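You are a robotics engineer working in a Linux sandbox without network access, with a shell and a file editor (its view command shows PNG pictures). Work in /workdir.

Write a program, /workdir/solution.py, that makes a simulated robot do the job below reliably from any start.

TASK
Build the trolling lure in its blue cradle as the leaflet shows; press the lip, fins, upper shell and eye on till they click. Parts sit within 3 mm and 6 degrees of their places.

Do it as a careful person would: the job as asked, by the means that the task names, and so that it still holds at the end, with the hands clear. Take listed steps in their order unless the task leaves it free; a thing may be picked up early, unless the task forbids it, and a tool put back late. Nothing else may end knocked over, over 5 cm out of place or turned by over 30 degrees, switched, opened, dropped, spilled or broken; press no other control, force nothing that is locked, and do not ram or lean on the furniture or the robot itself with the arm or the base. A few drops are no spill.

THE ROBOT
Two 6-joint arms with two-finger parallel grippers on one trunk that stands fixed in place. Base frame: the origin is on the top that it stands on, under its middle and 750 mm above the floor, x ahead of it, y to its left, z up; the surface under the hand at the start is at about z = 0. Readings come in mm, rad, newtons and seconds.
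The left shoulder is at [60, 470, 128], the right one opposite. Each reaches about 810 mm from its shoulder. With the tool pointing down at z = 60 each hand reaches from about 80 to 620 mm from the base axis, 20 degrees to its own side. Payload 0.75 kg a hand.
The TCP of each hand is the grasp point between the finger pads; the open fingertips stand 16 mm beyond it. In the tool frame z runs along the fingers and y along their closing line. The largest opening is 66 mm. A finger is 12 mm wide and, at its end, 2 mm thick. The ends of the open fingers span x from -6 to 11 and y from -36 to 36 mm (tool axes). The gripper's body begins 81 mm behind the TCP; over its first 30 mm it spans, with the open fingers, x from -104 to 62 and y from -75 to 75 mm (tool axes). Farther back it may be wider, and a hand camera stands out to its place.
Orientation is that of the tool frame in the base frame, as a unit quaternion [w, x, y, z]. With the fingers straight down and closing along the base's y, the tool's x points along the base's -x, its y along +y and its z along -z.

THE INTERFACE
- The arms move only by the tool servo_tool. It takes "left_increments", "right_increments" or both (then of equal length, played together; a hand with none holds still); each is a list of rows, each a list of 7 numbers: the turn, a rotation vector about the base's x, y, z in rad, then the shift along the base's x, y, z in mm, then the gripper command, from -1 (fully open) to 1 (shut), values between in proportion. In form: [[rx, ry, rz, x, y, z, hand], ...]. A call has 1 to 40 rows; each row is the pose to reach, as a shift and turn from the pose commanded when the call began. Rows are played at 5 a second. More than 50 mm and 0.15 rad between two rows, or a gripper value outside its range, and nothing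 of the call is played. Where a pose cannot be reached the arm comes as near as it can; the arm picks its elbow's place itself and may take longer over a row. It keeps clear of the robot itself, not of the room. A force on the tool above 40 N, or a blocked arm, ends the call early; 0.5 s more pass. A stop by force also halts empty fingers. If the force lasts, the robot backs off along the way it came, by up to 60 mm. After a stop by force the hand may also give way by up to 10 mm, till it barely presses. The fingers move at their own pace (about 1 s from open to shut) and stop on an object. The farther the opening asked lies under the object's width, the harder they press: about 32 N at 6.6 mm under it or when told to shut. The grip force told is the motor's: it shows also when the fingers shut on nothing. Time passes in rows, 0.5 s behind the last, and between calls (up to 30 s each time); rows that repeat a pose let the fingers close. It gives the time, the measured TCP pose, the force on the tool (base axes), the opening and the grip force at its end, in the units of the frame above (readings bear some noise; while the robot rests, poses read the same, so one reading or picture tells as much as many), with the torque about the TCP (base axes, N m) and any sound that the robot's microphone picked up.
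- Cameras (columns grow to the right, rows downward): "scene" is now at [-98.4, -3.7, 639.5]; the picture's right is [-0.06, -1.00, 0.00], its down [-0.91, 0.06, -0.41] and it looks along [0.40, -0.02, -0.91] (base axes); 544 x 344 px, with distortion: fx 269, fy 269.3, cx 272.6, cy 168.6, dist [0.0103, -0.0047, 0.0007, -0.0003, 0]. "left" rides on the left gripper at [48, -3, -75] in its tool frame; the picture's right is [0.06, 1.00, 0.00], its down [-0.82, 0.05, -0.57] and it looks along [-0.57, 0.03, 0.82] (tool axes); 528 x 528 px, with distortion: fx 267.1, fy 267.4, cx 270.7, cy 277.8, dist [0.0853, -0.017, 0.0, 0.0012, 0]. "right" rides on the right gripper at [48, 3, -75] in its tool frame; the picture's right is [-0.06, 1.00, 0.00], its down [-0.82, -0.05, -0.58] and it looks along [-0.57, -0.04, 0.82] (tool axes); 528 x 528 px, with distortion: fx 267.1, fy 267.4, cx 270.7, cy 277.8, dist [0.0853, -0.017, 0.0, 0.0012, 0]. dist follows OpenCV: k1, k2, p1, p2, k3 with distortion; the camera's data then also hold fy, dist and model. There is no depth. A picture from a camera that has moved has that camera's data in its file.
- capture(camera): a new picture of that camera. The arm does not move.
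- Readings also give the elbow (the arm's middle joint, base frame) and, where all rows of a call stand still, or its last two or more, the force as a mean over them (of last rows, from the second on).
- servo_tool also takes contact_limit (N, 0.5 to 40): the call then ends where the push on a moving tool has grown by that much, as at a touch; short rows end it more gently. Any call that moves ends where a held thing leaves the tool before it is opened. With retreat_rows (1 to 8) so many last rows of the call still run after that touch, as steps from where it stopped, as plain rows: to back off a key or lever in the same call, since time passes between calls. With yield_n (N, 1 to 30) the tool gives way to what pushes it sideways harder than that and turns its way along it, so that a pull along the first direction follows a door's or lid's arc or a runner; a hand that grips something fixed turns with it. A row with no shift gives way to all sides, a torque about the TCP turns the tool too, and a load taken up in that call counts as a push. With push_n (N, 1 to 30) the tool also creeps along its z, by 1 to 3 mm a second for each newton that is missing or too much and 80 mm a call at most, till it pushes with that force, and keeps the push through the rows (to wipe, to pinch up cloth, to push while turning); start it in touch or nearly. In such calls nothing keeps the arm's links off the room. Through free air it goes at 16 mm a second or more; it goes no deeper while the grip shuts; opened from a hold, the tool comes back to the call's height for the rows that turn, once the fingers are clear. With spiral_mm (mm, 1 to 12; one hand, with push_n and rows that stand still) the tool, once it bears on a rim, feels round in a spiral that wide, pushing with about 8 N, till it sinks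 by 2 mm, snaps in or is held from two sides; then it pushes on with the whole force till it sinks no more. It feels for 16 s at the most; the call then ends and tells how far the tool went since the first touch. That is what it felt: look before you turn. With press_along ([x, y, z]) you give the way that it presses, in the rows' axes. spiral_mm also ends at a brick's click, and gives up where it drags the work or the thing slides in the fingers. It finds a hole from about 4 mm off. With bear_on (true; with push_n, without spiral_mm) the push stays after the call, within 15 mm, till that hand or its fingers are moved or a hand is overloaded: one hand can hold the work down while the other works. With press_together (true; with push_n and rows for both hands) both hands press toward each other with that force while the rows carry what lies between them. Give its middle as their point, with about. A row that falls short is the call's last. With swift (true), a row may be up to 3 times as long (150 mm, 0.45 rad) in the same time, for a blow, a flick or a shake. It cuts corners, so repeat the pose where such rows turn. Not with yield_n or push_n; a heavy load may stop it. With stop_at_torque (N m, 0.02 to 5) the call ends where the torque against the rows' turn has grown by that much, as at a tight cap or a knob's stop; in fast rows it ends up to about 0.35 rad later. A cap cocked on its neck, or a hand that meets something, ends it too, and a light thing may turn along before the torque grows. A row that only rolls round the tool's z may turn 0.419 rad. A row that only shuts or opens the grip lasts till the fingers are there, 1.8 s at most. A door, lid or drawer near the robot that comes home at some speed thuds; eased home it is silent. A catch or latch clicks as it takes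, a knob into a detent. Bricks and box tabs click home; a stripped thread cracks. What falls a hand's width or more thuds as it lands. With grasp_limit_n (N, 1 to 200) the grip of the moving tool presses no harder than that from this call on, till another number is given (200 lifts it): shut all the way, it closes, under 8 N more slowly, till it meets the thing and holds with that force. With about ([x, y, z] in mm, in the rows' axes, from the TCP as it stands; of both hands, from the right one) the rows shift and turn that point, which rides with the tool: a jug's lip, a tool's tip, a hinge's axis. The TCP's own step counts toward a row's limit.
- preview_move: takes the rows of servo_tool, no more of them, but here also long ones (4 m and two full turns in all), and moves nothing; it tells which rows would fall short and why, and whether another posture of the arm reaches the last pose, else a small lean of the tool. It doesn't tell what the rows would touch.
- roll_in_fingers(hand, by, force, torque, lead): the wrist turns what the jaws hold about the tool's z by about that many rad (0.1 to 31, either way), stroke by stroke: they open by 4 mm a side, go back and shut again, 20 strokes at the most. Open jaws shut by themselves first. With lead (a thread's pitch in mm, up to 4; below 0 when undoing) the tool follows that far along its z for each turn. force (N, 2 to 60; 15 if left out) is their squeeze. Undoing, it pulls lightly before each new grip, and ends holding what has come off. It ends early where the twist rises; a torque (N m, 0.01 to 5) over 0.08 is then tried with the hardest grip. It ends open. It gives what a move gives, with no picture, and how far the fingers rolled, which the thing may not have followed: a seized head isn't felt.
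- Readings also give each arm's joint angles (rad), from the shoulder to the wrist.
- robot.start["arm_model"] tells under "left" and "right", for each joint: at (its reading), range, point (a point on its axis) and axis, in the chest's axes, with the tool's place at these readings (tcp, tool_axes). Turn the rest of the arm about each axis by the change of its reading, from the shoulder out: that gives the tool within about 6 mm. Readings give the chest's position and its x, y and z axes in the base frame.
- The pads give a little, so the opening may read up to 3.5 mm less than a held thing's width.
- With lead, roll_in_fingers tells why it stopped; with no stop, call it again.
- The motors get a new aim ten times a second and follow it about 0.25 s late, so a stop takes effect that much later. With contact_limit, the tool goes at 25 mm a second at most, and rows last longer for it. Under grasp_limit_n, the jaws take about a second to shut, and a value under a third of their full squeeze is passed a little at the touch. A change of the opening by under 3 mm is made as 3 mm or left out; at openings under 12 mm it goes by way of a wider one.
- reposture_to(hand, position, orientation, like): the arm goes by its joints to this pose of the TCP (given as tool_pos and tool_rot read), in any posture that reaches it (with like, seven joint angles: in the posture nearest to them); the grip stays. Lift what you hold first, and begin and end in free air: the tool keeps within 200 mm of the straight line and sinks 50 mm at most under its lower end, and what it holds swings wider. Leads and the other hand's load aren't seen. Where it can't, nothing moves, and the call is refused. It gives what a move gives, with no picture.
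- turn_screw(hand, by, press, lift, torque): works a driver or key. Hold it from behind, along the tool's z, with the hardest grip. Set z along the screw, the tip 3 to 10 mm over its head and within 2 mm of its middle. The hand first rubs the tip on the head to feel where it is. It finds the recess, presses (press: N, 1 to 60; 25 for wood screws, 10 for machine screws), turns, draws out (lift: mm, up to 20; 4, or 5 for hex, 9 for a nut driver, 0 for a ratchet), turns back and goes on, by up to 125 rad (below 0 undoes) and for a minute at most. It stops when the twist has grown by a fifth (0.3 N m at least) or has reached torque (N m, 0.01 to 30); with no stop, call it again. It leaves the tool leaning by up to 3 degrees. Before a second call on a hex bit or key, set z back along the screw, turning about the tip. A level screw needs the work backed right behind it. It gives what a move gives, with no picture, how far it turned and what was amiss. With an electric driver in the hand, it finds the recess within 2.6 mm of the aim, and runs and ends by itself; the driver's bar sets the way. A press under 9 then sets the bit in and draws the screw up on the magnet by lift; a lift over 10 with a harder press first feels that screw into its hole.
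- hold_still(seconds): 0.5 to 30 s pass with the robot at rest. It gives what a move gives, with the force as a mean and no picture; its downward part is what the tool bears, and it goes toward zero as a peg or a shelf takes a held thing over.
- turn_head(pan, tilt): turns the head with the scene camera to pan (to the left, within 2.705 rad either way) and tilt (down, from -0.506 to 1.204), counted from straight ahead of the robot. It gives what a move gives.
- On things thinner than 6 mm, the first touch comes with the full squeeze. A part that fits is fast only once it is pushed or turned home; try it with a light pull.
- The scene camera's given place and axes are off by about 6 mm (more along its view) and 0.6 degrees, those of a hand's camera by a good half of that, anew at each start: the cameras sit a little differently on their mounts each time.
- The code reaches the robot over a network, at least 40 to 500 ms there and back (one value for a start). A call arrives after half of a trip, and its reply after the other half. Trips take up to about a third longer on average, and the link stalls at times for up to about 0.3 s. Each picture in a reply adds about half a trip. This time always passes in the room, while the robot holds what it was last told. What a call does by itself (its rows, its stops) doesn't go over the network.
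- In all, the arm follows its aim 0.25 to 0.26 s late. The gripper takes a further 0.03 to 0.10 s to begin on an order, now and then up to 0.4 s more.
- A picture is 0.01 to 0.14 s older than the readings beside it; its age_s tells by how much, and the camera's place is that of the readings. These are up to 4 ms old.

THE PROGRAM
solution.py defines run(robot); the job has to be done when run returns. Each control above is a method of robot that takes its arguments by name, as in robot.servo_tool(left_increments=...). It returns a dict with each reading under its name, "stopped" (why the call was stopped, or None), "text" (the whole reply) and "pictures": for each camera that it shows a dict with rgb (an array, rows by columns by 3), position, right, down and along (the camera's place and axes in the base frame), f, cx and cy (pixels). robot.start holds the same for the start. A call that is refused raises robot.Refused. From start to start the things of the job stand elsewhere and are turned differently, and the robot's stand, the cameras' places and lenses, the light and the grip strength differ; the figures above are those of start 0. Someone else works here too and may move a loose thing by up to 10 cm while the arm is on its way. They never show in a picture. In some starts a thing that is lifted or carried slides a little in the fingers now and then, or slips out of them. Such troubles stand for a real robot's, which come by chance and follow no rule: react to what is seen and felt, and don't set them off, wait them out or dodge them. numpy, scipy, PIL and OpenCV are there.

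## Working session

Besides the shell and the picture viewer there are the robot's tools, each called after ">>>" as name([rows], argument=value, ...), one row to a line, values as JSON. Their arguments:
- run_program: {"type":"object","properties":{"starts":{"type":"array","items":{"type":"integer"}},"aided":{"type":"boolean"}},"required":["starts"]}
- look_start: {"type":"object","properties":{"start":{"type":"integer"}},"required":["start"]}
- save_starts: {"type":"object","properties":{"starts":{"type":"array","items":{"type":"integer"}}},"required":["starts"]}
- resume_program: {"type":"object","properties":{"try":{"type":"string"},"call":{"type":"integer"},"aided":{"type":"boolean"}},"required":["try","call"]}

Start 0 reads:
t: 0.0
left_tool_pos: [327.0, 136.9, 270.9]
left_tool_rot: [-0.003, -0.001, 1.0, 0.005]
left_ft_force: [-0.1, -0.8, -0.5]
left_wrist_torque: [0.0, 0.01, -0.01]
left_gripper_width: 66.0
left_grasp_force: 0.2
left_joint angles: [0.895, 0.271, 0.0, 1.066, 0.0, 1.817, 0.895]
left_elbow: [146.0, 362.9, 401.0]
right_tool_pos: [351.3, -226.9, 225.7]
right_tool_rot: [-0.003, -0.002, 1.0, -0.002]
right_ft_force: [0.4, 0.3, 0.4]
right_wrist_torque: [0.0, -0.01, 0.02]
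right_gripper_width: 66.0
right_grasp_force: 0.0
right_joint angles: [0.695, 0.072, 0.0, 1.491, 0.002, 1.587, 0.691]
right_elbow: [122.1, -418.0, 423.0]
chest position: [-0.0, 0.0, 127.8]
chest axes: [[1.0, 0.0004, 0.0], [-0.0004, 1.0, 0.0], [0.0, 0.0, 1.0]]
head pan, tilt: [-0.061, 1.154]
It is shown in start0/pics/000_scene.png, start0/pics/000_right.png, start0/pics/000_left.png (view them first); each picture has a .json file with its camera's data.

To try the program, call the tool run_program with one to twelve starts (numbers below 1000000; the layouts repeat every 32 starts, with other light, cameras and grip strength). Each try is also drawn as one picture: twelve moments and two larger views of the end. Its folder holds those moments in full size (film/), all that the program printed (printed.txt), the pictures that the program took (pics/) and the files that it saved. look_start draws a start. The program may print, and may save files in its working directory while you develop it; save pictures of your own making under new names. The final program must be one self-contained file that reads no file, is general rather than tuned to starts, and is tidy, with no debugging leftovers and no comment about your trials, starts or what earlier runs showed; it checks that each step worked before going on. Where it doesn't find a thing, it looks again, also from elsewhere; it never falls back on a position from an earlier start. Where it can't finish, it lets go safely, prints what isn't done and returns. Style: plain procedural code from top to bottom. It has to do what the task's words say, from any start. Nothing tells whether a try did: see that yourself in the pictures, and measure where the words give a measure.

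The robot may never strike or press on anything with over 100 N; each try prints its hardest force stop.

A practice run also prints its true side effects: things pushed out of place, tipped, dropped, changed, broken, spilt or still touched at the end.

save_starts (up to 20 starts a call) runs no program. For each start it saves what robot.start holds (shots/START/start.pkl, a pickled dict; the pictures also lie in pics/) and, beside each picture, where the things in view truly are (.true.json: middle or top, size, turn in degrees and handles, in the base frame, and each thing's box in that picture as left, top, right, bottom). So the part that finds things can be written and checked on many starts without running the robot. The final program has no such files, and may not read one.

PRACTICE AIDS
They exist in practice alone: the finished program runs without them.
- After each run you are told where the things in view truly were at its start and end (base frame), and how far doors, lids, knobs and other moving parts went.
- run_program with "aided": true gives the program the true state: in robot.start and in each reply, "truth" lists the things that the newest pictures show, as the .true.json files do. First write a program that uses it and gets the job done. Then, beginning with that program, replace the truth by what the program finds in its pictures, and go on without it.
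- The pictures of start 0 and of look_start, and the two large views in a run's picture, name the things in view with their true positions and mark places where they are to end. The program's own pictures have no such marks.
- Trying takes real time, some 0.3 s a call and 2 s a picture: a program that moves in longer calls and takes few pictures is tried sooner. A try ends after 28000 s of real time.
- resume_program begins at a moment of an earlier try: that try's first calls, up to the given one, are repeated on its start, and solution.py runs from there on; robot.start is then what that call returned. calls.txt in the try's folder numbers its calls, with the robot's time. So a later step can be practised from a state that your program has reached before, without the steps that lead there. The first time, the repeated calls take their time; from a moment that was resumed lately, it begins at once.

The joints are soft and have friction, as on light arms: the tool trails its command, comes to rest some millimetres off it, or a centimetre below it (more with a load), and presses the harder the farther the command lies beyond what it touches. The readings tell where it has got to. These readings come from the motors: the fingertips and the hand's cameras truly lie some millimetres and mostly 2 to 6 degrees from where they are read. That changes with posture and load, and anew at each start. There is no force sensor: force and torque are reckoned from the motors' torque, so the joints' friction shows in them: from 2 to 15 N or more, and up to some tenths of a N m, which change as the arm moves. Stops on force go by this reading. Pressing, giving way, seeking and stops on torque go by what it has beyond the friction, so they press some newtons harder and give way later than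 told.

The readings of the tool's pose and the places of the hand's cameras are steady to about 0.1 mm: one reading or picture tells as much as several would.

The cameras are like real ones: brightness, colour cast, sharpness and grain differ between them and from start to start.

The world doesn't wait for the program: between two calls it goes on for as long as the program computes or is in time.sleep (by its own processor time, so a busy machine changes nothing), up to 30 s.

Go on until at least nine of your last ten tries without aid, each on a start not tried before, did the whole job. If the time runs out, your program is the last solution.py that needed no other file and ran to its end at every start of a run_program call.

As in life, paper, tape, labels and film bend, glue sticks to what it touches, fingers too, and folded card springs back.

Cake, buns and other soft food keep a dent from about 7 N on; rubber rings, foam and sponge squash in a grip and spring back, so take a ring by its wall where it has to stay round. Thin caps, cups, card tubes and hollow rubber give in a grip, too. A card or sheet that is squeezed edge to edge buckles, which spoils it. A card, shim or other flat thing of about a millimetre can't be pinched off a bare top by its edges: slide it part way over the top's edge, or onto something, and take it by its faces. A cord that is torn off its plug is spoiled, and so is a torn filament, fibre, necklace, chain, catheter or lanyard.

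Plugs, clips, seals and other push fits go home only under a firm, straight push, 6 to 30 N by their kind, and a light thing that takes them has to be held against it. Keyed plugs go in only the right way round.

```bash
cd /workdir; ls -laR . | head -50; cat start0/pics/*.json; nproc; free -g; python3 -c "import cv2, scipy, numpy; print(cv2.__version__, scipy.__version__, numpy.__version__)"; pip list 2>/dev/null
```

```text
.:
total 16
drwxr-xr-x  4 agent agent 4096 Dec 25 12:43 .
drwxr-xr-x 22 root  root  4096 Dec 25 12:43 ..
drwxr-xr-x  2 agent agent 4096 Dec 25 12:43 pics
drwxr-xr-x  3 agent agent 4096 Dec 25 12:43 start0

./pics:
total 8
drwxr-xr-x 2 agent agent 4096 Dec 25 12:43 .
drwxr-xr-x 4 agent agent 4096 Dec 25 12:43 ..

./start0:
total 12
drwxr-xr-x 3 agent agent 4096 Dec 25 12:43 .
drwxr-xr-x 4 agent agent 4096 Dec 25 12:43 ..
drwxr-xr-x 2 agent agent 4096 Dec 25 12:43 pics

./start0/pics:
total 1092
drwxr-xr-x 2 agent agent   4096 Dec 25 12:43 .
drwxr-xr-x 3 agent agent   4096 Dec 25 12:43 ..
-rw-r--r-- 1 agent agent    269 Jan  1  1970 000_left.json
-rw-r--r-- 1 agent agent 390661 Jan  1  1970 000_left.png
-rw-r--r-- 1 agent agent    271 Jan  1  1970 000_right.json
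-rw-r--r-- 1 agent agent 426756 Jan  1  1970 000_right.png
-rw-r--r-- 1 agent agent    273 Jan  1  1970 000_scene.json
-rw-r--r-- 1 agent agent 273965 Jan  1  1970 000_scene.png
{"position": [281.5, 133.2, 345.9], "right": [-0.0589, 0.9982, 0.0107], "down": [0.8207, 0.0422, 0.5698], "along": [0.5684, 0.0424, -0.8217], "f": 267.1, "cx": 270.7, "cy": 277.8, "fy": 267.4, "dist": [0.0853, -0.017, 0.0, 0.0012, 0], "model": "radial", "age_s": 0.052}{"position": [304.3, -224.1, 300.5], "right": [0.0597, 0.9983, -0.0045], "down": [0.8201, -0.0464, 0.5702], "along": [0.569, -0.0378, -0.8214], "f": 267.1, "cx": 270.7, "cy": 277.8, "fy": 267.4, "dist": [0.0853, -0.017, 0.0, 0.0012, 0], "model": "radial", "age_s": 0.021}{"position": [-98.4, -3.7, 639.5], "right": [-0.0603, -0.9982, 0.0], "down": [-0.9124, 0.0551, -0.4056], "along": [0.4049, -0.0245, -0.914], "f": 269.0, "cx": 272.6, "cy": 168.6, "fy": 269.3, "dist": [0.0103, -0.0047, 0.0007, -0.0003, 0], "model": "radial", "age_s": 0.051}2
               total        used        free      shared  buff/cache   available
Mem:               3           0           3           0           0           3
Swap:              0           0           0
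4.12.0 1.16.1 2.3.5
```

View /workdir/start0/pics/000_scene.png

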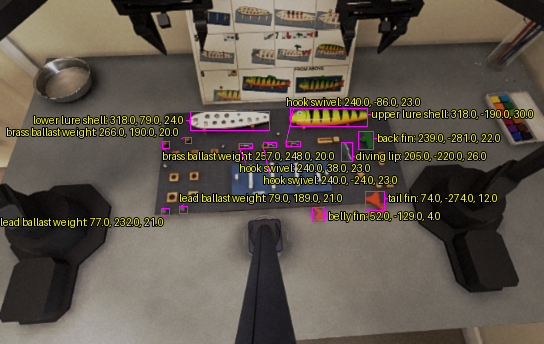

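View /workdir/start0/pics/000_right.png

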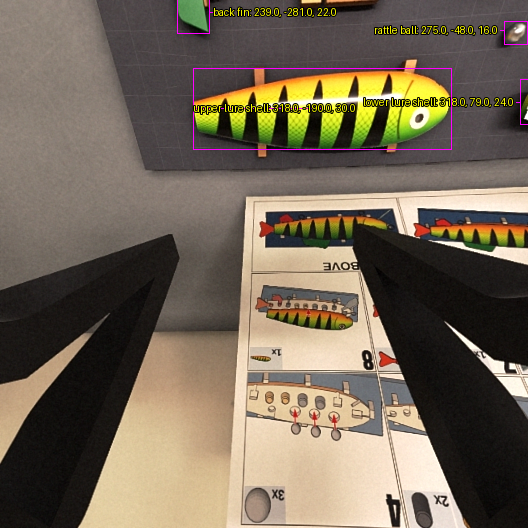

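View /workdir/start0/pics/000_left.png

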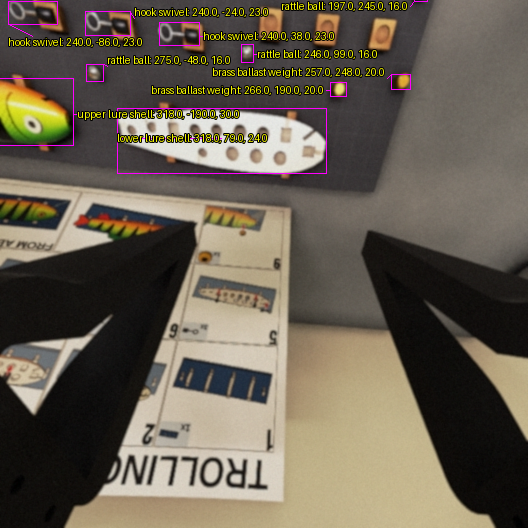

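>>> save_starts(starts=[0,1,2,3,4,5,6,7,8,9,10,11,12,13,14,15])

```text
shots/0: start.pkl, pics/000_scene.true.json, pics/000_right.true.json, pics/000_left.true.json
shots/1: start.pkl, pics/000_scene.true.json, pics/000_right.true.json, pics/000_left.true.json
shots/2: start.pkl, pics/000_scene.true.json, pics/000_right.true.json, pics/000_left.true.json
shots/3: start.pkl, pics/000_scene.true.json, pics/000_right.true.json, pics/000_left.true.json
shots/4: start.pkl, pics/000_scene.true.json, pics/000_right.true.json, pics/000_left.true.json
shots/5: start.pkl, pics/000_scene.true.json, pics/000_right.true.json, pics/000_left.true.json
shots/6: start.pkl, pics/000_scene.true.json, pics/000_right.true.json, pics/000_left.true.json
shots/7: start.pkl, pics/000_scene.true.json, pics/000_right.true.json, pics/000_left.true.json
shots/8: start.pkl, pics/000_scene.true.json, pics/000_right.true.json, pics/000_left.true.json
shots/9: start.pkl, pics/000_scene.true.json, pics/000_right.true.json, pics/000_left.true.json
shots/10: start.pkl, pics/000_scene.true.json, pics/000_right.true.json, pics/000_left.true.json
shots/11: start.pkl, pics/000_scene.true.json, pics/000_right.true.json, pics/000_left.true.json
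shots/12: start.pkl, pics/000_scene.true.json, pics/000_right.true.json, pics/000_left.true.json
shots/13: start.pkl, pics/000_scene.true.json, pics/000_right.true.json, pics/000_left.true.json
shots/14: start.pkl, pics/000_scene.true.json, pics/000_right.true.json, pics/000_left.true.json
shots/15: start.pkl, pics/000_scene.true.json, pics/000_right.true.json, pics/000_left.true.json
```

>>> look_start(start=1)

```text
t: 0.0
left_tool_pos: [302.4, 289.9, 313.6]
left_tool_rot: [-0.003, 0.0, 1.0, 0.003]
left_ft_force: [-0.3, -0.6, -0.4]
left_wrist_torque: [-0.02, 0.0, 0.02]
left_gripper_width: 65.9
left_grasp_force: 0.0
left_joint angles: [0.639, -0.15, 0.0, 1.45, 0.0, 1.848, 0.639]
left_elbow: [71.0, 462.0, 434.2]
right_tool_pos: [289.9, -15.8, 222.1]
right_tool_rot: [-0.004, -0.001, 1.0, -0.006]
right_ft_force: [0.1, 0.4, -1.0]
right_wrist_torque: [0.0, 0.0, 0.03]
right_gripper_width: 65.9
right_grasp_force: 0.0
right_joint angles: [1.101, 0.628, 0.0, 0.653, 0.002, 1.876, 1.1]
right_elbow: [160.9, -270.0, 336.1]
chest position: [-0.0, -0.1, 128.0]
chest axes: [[1.0, 0.0, 0.0], [0.0, 1.0, 0.0], [0.0, 0.0, 1.0]]
head pan, tilt: [-0.197, 1.15]
pictures: runs/002_start1/pics/000_scene.png, runs/002_start1/pics/000_right.png, runs/002_start1/pics/000_left.png
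```

```bash
cd /workdir; ls shots/0 shots/0/pics; for c in scene left right; do echo; echo $c; cat shots/0/pics/000_$c.true.json; done; python3 -c "
import pickle
s=pickle.load(open('shots/0/start.pkl','rb'))
for k,v in s.items():
    if k!='pictures': print(k, ':', v)
print({k:{a:(b if a!='rgb' else b.shape) for a,b in v.items()} for k,v in s['pictures'].items()})
"
```

```text
shots/0:
pics
start.pkl

shots/0/pics:
000_left.json
000_left.png
000_left.true.json
000_right.json
000_right.png
000_right.true.json
000_scene.json
000_scene.png
000_scene.true.json

scene
{"time_s": 0.0, "things": [{"name": "lower lure shell", "centre": [318.0, 79.0, 24.0], "size": [212.0, 54.0, 19.0], "yaw": -90.0, "tilt": 0, "foot_top_z": [15.0, 34.0], "box": [190, 111, 269, 130]}, {"name": "lead ballast weight", "centre": [79.0, 189.0, 21.0], "size": [13.0, 13.0, 22.0], "yaw": -161.0, "tilt": 0, "foot_top_z": [10.0, 32.0], "box": [179, 206, 187, 213]}, {"name": "lead ballast weight", "centre": [77.0, 232.0, 21.0], "size": [13.0, 13.0, 22.0], "yaw": 12.0, "tilt": 0, "foot_top_z": [10.0, 32.0], "box": [161, 208, 169, 215]}, {"name": "brass ballast weight", "centre": [266.0, 190.0, 20.0], "size": [11.0, 11.0, 20.0], "yaw": 122.0, "tilt": 0, "foot_top_z": [10.0, 30.0], "box": [185, 137, 191, 143]}, {"name": "brass ballast weight", "centre": [257.0, 248.0, 20.0], "size": [11.0, 11.0, 20.0], "yaw": -20.0, "tilt": 0, "foot_top_z": [10.0, 30.0], "box": [162, 141, 169, 148]}, {"name": "rattle ball", "centre": [197.0, 245.0, 16.0], "size": [12.0, 12.0, 12.0], "yaw": 42.0, "tilt": 0, "foot_top_z": [10.0, 22.0]}, {"name": "rattle ball", "centre": [246.0, 99.0, 16.0], "size": [12.0, 12.0, 12.0], "yaw": -28.0, "tilt": 0, "foot_top_z": [10.0, 22.0]}, {"name": "rattle ball", "centre": [275.0, -48.0, 16.0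], "size": [12.0, 12.0, 12.0], "yaw": -9.0, "tilt": 0, "foot_top_z": [10.0, 22.0]}, {"name": "hook swivel", "centre": [240.0, 38.0, 23.0], "size": [36.0, 12.0, 10.0], "yaw": -90.0, "tilt": 0, "foot_top_z": [18.0, 28.0], "box": [239, 143, 252, 148]}, {"name": "hook swivel", "centre": [240.0, -24.0, 23.0], "size": [36.0, 12.0, 10.0], "yaw": -90.0, "tilt": 0, "foot_top_z": [18.0, 28.0], "box": [263, 142, 276, 147]}, {"name": "hook swivel", "centre": [240.0, -86.0, 23.0], "size": [36.0, 12.0, 10.0], "yaw": -90.0, "tilt": 0, "foot_top_z": [18.0, 28.0], "box": [286, 141, 300, 146]}, {"name": "diving lip", "centre": [205.0, -220.0, 26.0], "size": [40.0, 34.0, 36.0], "yaw": 158.0, "tilt": 4, "foot_top_z": [6.0, 46.0], "box": [341, 142, 352, 161]}, {"name": "tail fin", "centre": [74.0, -274.0, 12.0], "size": [46.0, 48.0, 12.0], "yaw": 28.0, "tilt": 0, "foot_top_z": [6.0, 18.0], "box": [365, 191, 384, 210]}, {"name": "back fin", "centre": [239.0, -281.0, 22.0], "size": [54.0, 38.0, 12.0], "yaw": -172.0, "tilt": 0, "foot_top_z": [16.0, 28.0], "box": [358, 131, 373, 149]}, {"name": "belly fin", "centre": [52.0, -129.0, 4.0], "size": [29.0, 36.0, 12.0], "yaw": 143.0, "tilt": 171, "foot_top_z": [-6.0, 14.0], "box": [312, 207, 324, 221]}, {"name": "upper lure shell", "centre": [318.0, -190.0, 30.0], "size": [212.0, 54.0, 19.0], "yaw": -90.0, "tilt": 0, "foot_top_z": [20.0, 39.0], "box": [290, 108, 367, 126]}]}
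left
{"time_s": 0.0, "things": [{"name": "lower lure shell", "centre": [318.0, 79.0, 24.0], "size": [212.0, 54.0, 19.0], "yaw": -90.0, "tilt": 0, "foot_top_z": [15.0, 34.0], "box": [117, 108, 326, 173]}, {"name": "lead ballast weight", "centre": [79.0, 189.0, 21.0], "size": [13.0, 13.0, 22.0], "yaw": -161.0, "tilt": 0, "foot_top_z": [10.0, 32.0]}, {"name": "lead ballast weight", "centre": [77.0, 232.0, 21.0], "size": [13.0, 13.0, 22.0], "yaw": 12.0, "tilt": 0, "foot_top_z": [10.0, 32.0]}, {"name": "brass ballast weight", "centre": [266.0, 190.0, 20.0], "size": [11.0, 11.0, 20.0], "yaw": 122.0, "tilt": 0, "foot_top_z": [10.0, 30.0], "box": [330, 82, 346, 96]}, {"name": "brass ballast weight", "centre": [257.0, 248.0, 20.0], "size": [11.0, 11.0, 20.0], "yaw": -20.0, "tilt": 0, "foot_top_z": [10.0, 30.0], "box": [391, 74, 410, 89]}, {"name": "rattle ball", "centre": [197.0, 245.0, 16.0], "size": [12.0, 12.0, 12.0], "yaw": 42.0, "tilt": 0, "foot_top_z": [10.0, 22.0], "box": [414, -6, 427, 1]}, {"name": "rattle ball", "centre": [246.0, 99.0, 16.0], "size": [12.0, 12.0, 12.0], "yaw": -28.0, "tilt": 0, "foot_top_z": [10.0, 22.0], "box": [241, 44, 253, 62]}, {"name": "rattle ball", "centre": [275.0, -48.0, 16.0], "size": [12.0, 12.0, 12.0], "yaw": -9.0, "tilt": 0, "foot_top_z": [10.0, 22.0], "box": [86, 64, 103, 81]}, {"name": "hook swivel", "centre": [240.0, 38.0, 23.0], "size": [36.0, 12.0, 10.0], "yaw": -90.0, "tilt": 0, "foot_top_z": [18.0, 28.0], "box": [159, 22, 199, 45]}, {"name": "hook swivel", "centre": [240.0, -24.0, 23.0], "size": [36.0, 12.0, 10.0], "yaw": -90.0, "tilt": 0, "foot_top_z": [18.0, 28.0], "box": [85, 11, 130, 35]}, {"name": "hook swivel", "centre": [240.0, -86.0, 23.0], "size": [36.0, 12.0, 10.0], "yaw": -90.0, "tilt": 0, "foot_top_z": [18.0, 28.0], "box":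 [8, 1, 57, 24]}, {"name": "diving lip", "centre": [205.0, -220.0, 26.0], "size": [40.0, 34.0, 36.0], "yaw": 158.0, "tilt": 4, "foot_top_z": [6.0, 46.0]}, {"name": "tail fin", "centre": [74.0, -274.0, 12.0], "size": [46.0, 48.0, 12.0], "yaw": 28.0, "tilt": 0, "foot_top_z": [6.0, 18.0]}, {"name": "back fin", "centre": [239.0, -281.0, 22.0], "size": [54.0, 38.0, 12.0], "yaw": -172.0, "tilt": 0, "foot_top_z": [16.0, 28.0]}, {"name": "belly fin", "centre": [52.0, -129.0, 4.0], "size": [29.0, 36.0, 12.0], "yaw": 143.0, "tilt": 171, "foot_top_z": [-6.0, 14.0]}, {"name": "upper lure shell", "centre": [318.0, -190.0, 30.0], "size": [212.0, 54.0, 19.0], "yaw": -90.0, "tilt": 0, "foot_top_z": [20.0, 39.0], "box": [-13, 78, 73, 145]}]}
right
{"time_s": 0.0, "things": [{"name": "lower lure shell", "centre": [318.0, 79.0, 24.0], "size": [212.0, 54.0, 19.0], "yaw": -90.0, "tilt": 0, "foot_top_z": [15.0, 34.0], "box": [520, 79, 556, 124]}, {"name": "lead ballast weight", "centre": [79.0, 189.0, 21.0], "size": [13.0, 13.0, 22.0], "yaw": -161.0, "tilt": 0, "foot_top_z": [10.0, 32.0]}, {"name": "lead ballast weight", "centre": [77.0, 232.0, 21.0], "size": [13.0, 13.0, 22.0], "yaw": 12.0, "tilt": 0, "foot_top_z": [10.0, 32.0]}, {"name": "brass ballast weight", "centre": [266.0, 190.0, 20.0], "size": [11.0, 11.0, 20.0], "yaw": 122.0, "tilt": 0, "foot_top_z": [10.0, 30.0]}, {"name": "brass ballast weight", "centre": [257.0, 248.0, 20.0], "size": [11.0, 11.0, 20.0], "yaw": -20.0, "tilt": 0, "foot_top_z": [10.0, 30.0]}, {"name": "rattle ball", "centre": [197.0, 245.0, 16.0], "size": [12.0, 12.0, 12.0], "yaw": 42.0, "tilt": 0, "foot_top_z": [10.0, 22.0]}, {"name": "rattle ball", "centre": [246.0, 99.0, 16.0], "size": [12.0, 12.0, 12.0], "yaw": -28.0, "tilt": 0, "foot_top_z": [10.0, 22.0]}, {"name":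 "rattle ball", "centre": [275.0, -48.0, 16.0], "size": [12.0, 12.0, 12.0], "yaw": -9.0, "tilt": 0, "foot_top_z": [10.0, 22.0], "box": [504, 21, 527, 44]}, {"name": "hook swivel", "centre": [240.0, 38.0, 23.0], "size": [36.0, 12.0, 10.0], "yaw": -90.0, "tilt": 0, "foot_top_z": [18.0, 28.0]}, {"name": "hook swivel", "centre": [240.0, -24.0, 23.0], "size": [36.0, 12.0, 10.0], "yaw": -90.0, "tilt": 0, "foot_top_z": [18.0, 28.0]}, {"name": "hook swivel", "centre": [240.0, -86.0, 23.0], "size": [36.0, 12.0, 10.0], "yaw": -90.0, "tilt": 0, "foot_top_z": [18.0, 28.0]}, {"name": "diving lip", "centre": [205.0, -220.0, 26.0], "size": [40.0, 34.0, 36.0], "yaw": 158.0, "tilt": 4, "foot_top_z": [6.0, 46.0]}, {"name": "tail fin", "centre": [74.0, -274.0, 12.0], "size": [46.0, 48.0, 12.0], "yaw": 28.0, "tilt": 0, "foot_top_z": [6.0, 18.0]}, {"name": "back fin", "centre": [239.0, -281.0, 22.0], "size": [54.0, 38.0, 12.0], "yaw": -172.0, "tilt": 0, "foot_top_z": [16.0, 28.0], "box": [177, -3, 209, 33]}, {"name": "belly fin", "centre": [52.0, -129.0, 4.0], "size": [29.0, 36.0, 12.0], "yaw": 143.0, "tilt": 171, "foot_top_z": [-6.0, 14.0]}, {"name": "upper lure shell", "centre": [318.0, -190.0, 30.0], "size": [212.0, 54.0, 19.0], "yaw": -90.0, "tilt": 0, "foot_top_z": [20.0, 39.0], "box": [193, 68, 451, 149]}]}stopped : None
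text : t: 0.0
left_tool_pos: [327.0, 136.9, 270.9]
left_tool_rot: [-0.003, -0.001, 1.0, 0.005]
left_ft_force: [-0.1, -0.8, -0.5]
left_wrist_torque: [0.0, 0.01, -0.01]
left_gripper_width: 66.0
left_grasp_force: 0.2
left_joint angles: [0.895, 0.271, 0.0, 1.066, 0.0, 1.817, 0.895]
left_elbow: [146.0, 362.9, 401.0]
right_tool_pos: [351.3, -226.9, 225.7]
right_tool_rot: [-0.003, -0.002, 1.0, -0.002]
right_ft_force: [0.4, 0.3, 0.4]
right_wrist_torque: [0.0, -0.01, 0.02]
right_gripper_width: 66.0
right_grasp_force: 0.0
right_joint angles: [0.695, 0.072, 0.0, 1.491, 0.002, 1.587, 0.691]
right_elbow: [122.1, -418.0, 423.0]
chest position: [-0.0, 0.0, 127.8]
chest axes: [[1.0, 0.0004, 0.0], [-0.0004, 1.0, 0.0], [0.0, 0.0, 1.0]]
head pan, tilt: [-0.061, 1.154]
t : 0.0
left_tool_pos : [327.0, 136.9, 270.9]
left_tool_rot : [-0.003, -0.001, 1.0, 0.005]
left_ft_force : [-0.1, -0.8, -0.5]
left_wrist_torque : [0.0, 0.01, -0.01]
left_gripper_width : 66.0
left_grasp_force : 0.2
left_joint angles : [0.895, 0.271, 0.0, 1.066, 0.0, 1.817, 0.895]
left_elbow : [146.0, 362.9, 401.0]
right_tool_pos : [351.3, -226.9, 225.7]
right_tool_rot : [-0.003, -0.002, 1.0, -0.002]
right_ft_force : [0.4, 0.3, 0.4]
right_wrist_torque : [0.0, -0.01, 0.02]
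right_gripper_width : 66.0
right_grasp_force : 0.0
right_joint angles : [0.695, 0.072, 0.0, 1.491, 0.002, 1.587, 0.691]
right_elbow : [122.1, -418.0, 423.0]
chest position : [-0.0, 0.0, 127.8]
chest axes : [[1.0, 0.0004, 0.0], [-0.0004, 1.0, 0.0], [0.0, 0.0, 1.0]]
head pan, tilt : [-0.061, 1.154]
arm_model : {'left': {'at': [0.89483, 0.27122, 0.0, 1.0664, -0.00017, 1.81724, 0.89483], 'range': [[-3.05433, 3.05433], [-1.81514, 1.22173], [0.0, 0.0], [0.03491, 3.10669], [-3.05433, 3.05433], [-1.8326, 2.19911], [-3.05433, 3.05433]], 'point': [[60.0, 470.0, -48.0], [60.0, 470.0, 0.0], [60.0, 470.0, 0.0], [146.2, 362.5, 273.1], [267.9, 210.7, 319.3], [328.8, 134.8, 342.4], [327.9, 135.9, 237.7]], 'axis': [[0.0, 0.0, -1.0], [0.7801, 0.6256, 0.0], [0.0, 0.0, 0.0], [0.7801, 0.6256, 0.0], [-0.6087, 0.759, -0.2311], [0.7801, 0.6256, 0.0001], [0.0082, -0.0104, 0.9999]], 'slides': [False, False, False, False, False, False, False], 'tcp': [327.2, 136.9, 142.7], 'tool_axes': [[-1.0, -0.0008, 0.0074], [-0.0008, 0.9999, 0.0104], [-0.0074, 0.0104, -0.9999]]}, 'right': {'at': [0.69412, 0.07138, 0.0, 1.49103, 0.00192, 1.5872, 0.69115], 'range': [[-3.05433, 3.05433], [-1.81514, 1.22173], [0.0, 0.0], [0.03491, 3.10669], [-3.05433, 3.05433], [-1.8326, 2.19911], [-3.05433, 3.05433]], 'point': [[60.0, -470.0, -48.0], [60.0, -470.0, 0.0], [60.0, -470.0, 0.0], [122.1, -418.3, 295.0], [275.8, -290.4, 296.7], [352.7, -226.4, 297.5], [351.9, -226.8, 192.8]], 'axis': [[0.0, 0.0, 1.0], [-0.6397, 0.7686, 0.0], [0.0, 0.0, 0.0], [-0.6397, 0.7686, 0.0], [0.7686, 0.6397, 0.0084], [-0.6397, 0.7686, 0.0019], [-0.0075, -0.0037, -1.0]], 'slides': [False, False, False, False, False, False, False], 'tcp': [351.3, -227.1, 97.8], 'tool_axes': [[-1.0, -0.0023, 0.0067], [-0.0023, 1.0, -0.0037], [-0.0067, -0.0037, -1.0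]]}}
{'scene': {'position': array([-98.4,  -3.7, 639.5]), 'right': array([-0.0603, -0.9982,  0.    ]), 'down': array([-0.9124,  0.0551, -0.4056]), 'along': array([ 0.4049, -0.0245, -0.914 ]), 'f': 269.0, 'cx': 272.6, 'cy': 168.6, 'fy': 269.3, 'dist': array([ 0.0103, -0.0047,  0.0007, -0.0003,  0.    ]), 'model': 'radial', 'age_s': 0.051, 'rgb': (344, 544, 3)}, 'right': {'position': array([ 304.3, -224.1,  300.5]), 'right': array([ 0.0597,  0.9983, -0.0045]), 'down': array([ 0.8201, -0.0464,  0.5702]), 'along': array([ 0.569 , -0.0378, -0.8214]), 'f': 267.1, 'cx': 270.7, 'cy': 277.8, 'fy': 267.4, 'dist': array([ 0.0853, -0.017 ,  0.    ,  0.0012,  0.    ]), 'model': 'radial', 'age_s': 0.021, 'rgb': (528, 528, 3)}, 'left': {'position': array([281.5, 133.2, 345.9]), 'right': array([-0.0589,  0.9982,  0.0107]), 'down': array([0.8207, 0.0422, 0.5698]), 'along': array([ 0.5684,  0.0424, -0.8217]), 'f': 267.1, 'cx': 270.7, 'cy': 277.8, 'fy': 267.4, 'dist': array([ 0.0853, -0.017 ,  0.    ,  0.0012,  0.    ]), 'model': 'radial', 'age_s': 0.052, 'rgb': (528, 528, 3)}}
```

```bash
cd /workdir; mkdir -p v; python3 -c "
import cv2,numpy as np
im=cv2.imread('shots/0/pics/000_scene.png')
cv2.imwrite('v/a.png',cv2.resize(im[0:260,130:430],None,fx=5,fy=5,interpolation=cv2.INTER_CUBIC))
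ims=[cv2.imread(f'shots/{i}/pics/000_scene.png') for i in range(1,13)]
cv2.imwrite('v/b.png',np.vstack([np.hstack(ims[i*3:i*3+3]) for i in range(4)]))
"
```

```text
(no output)
```

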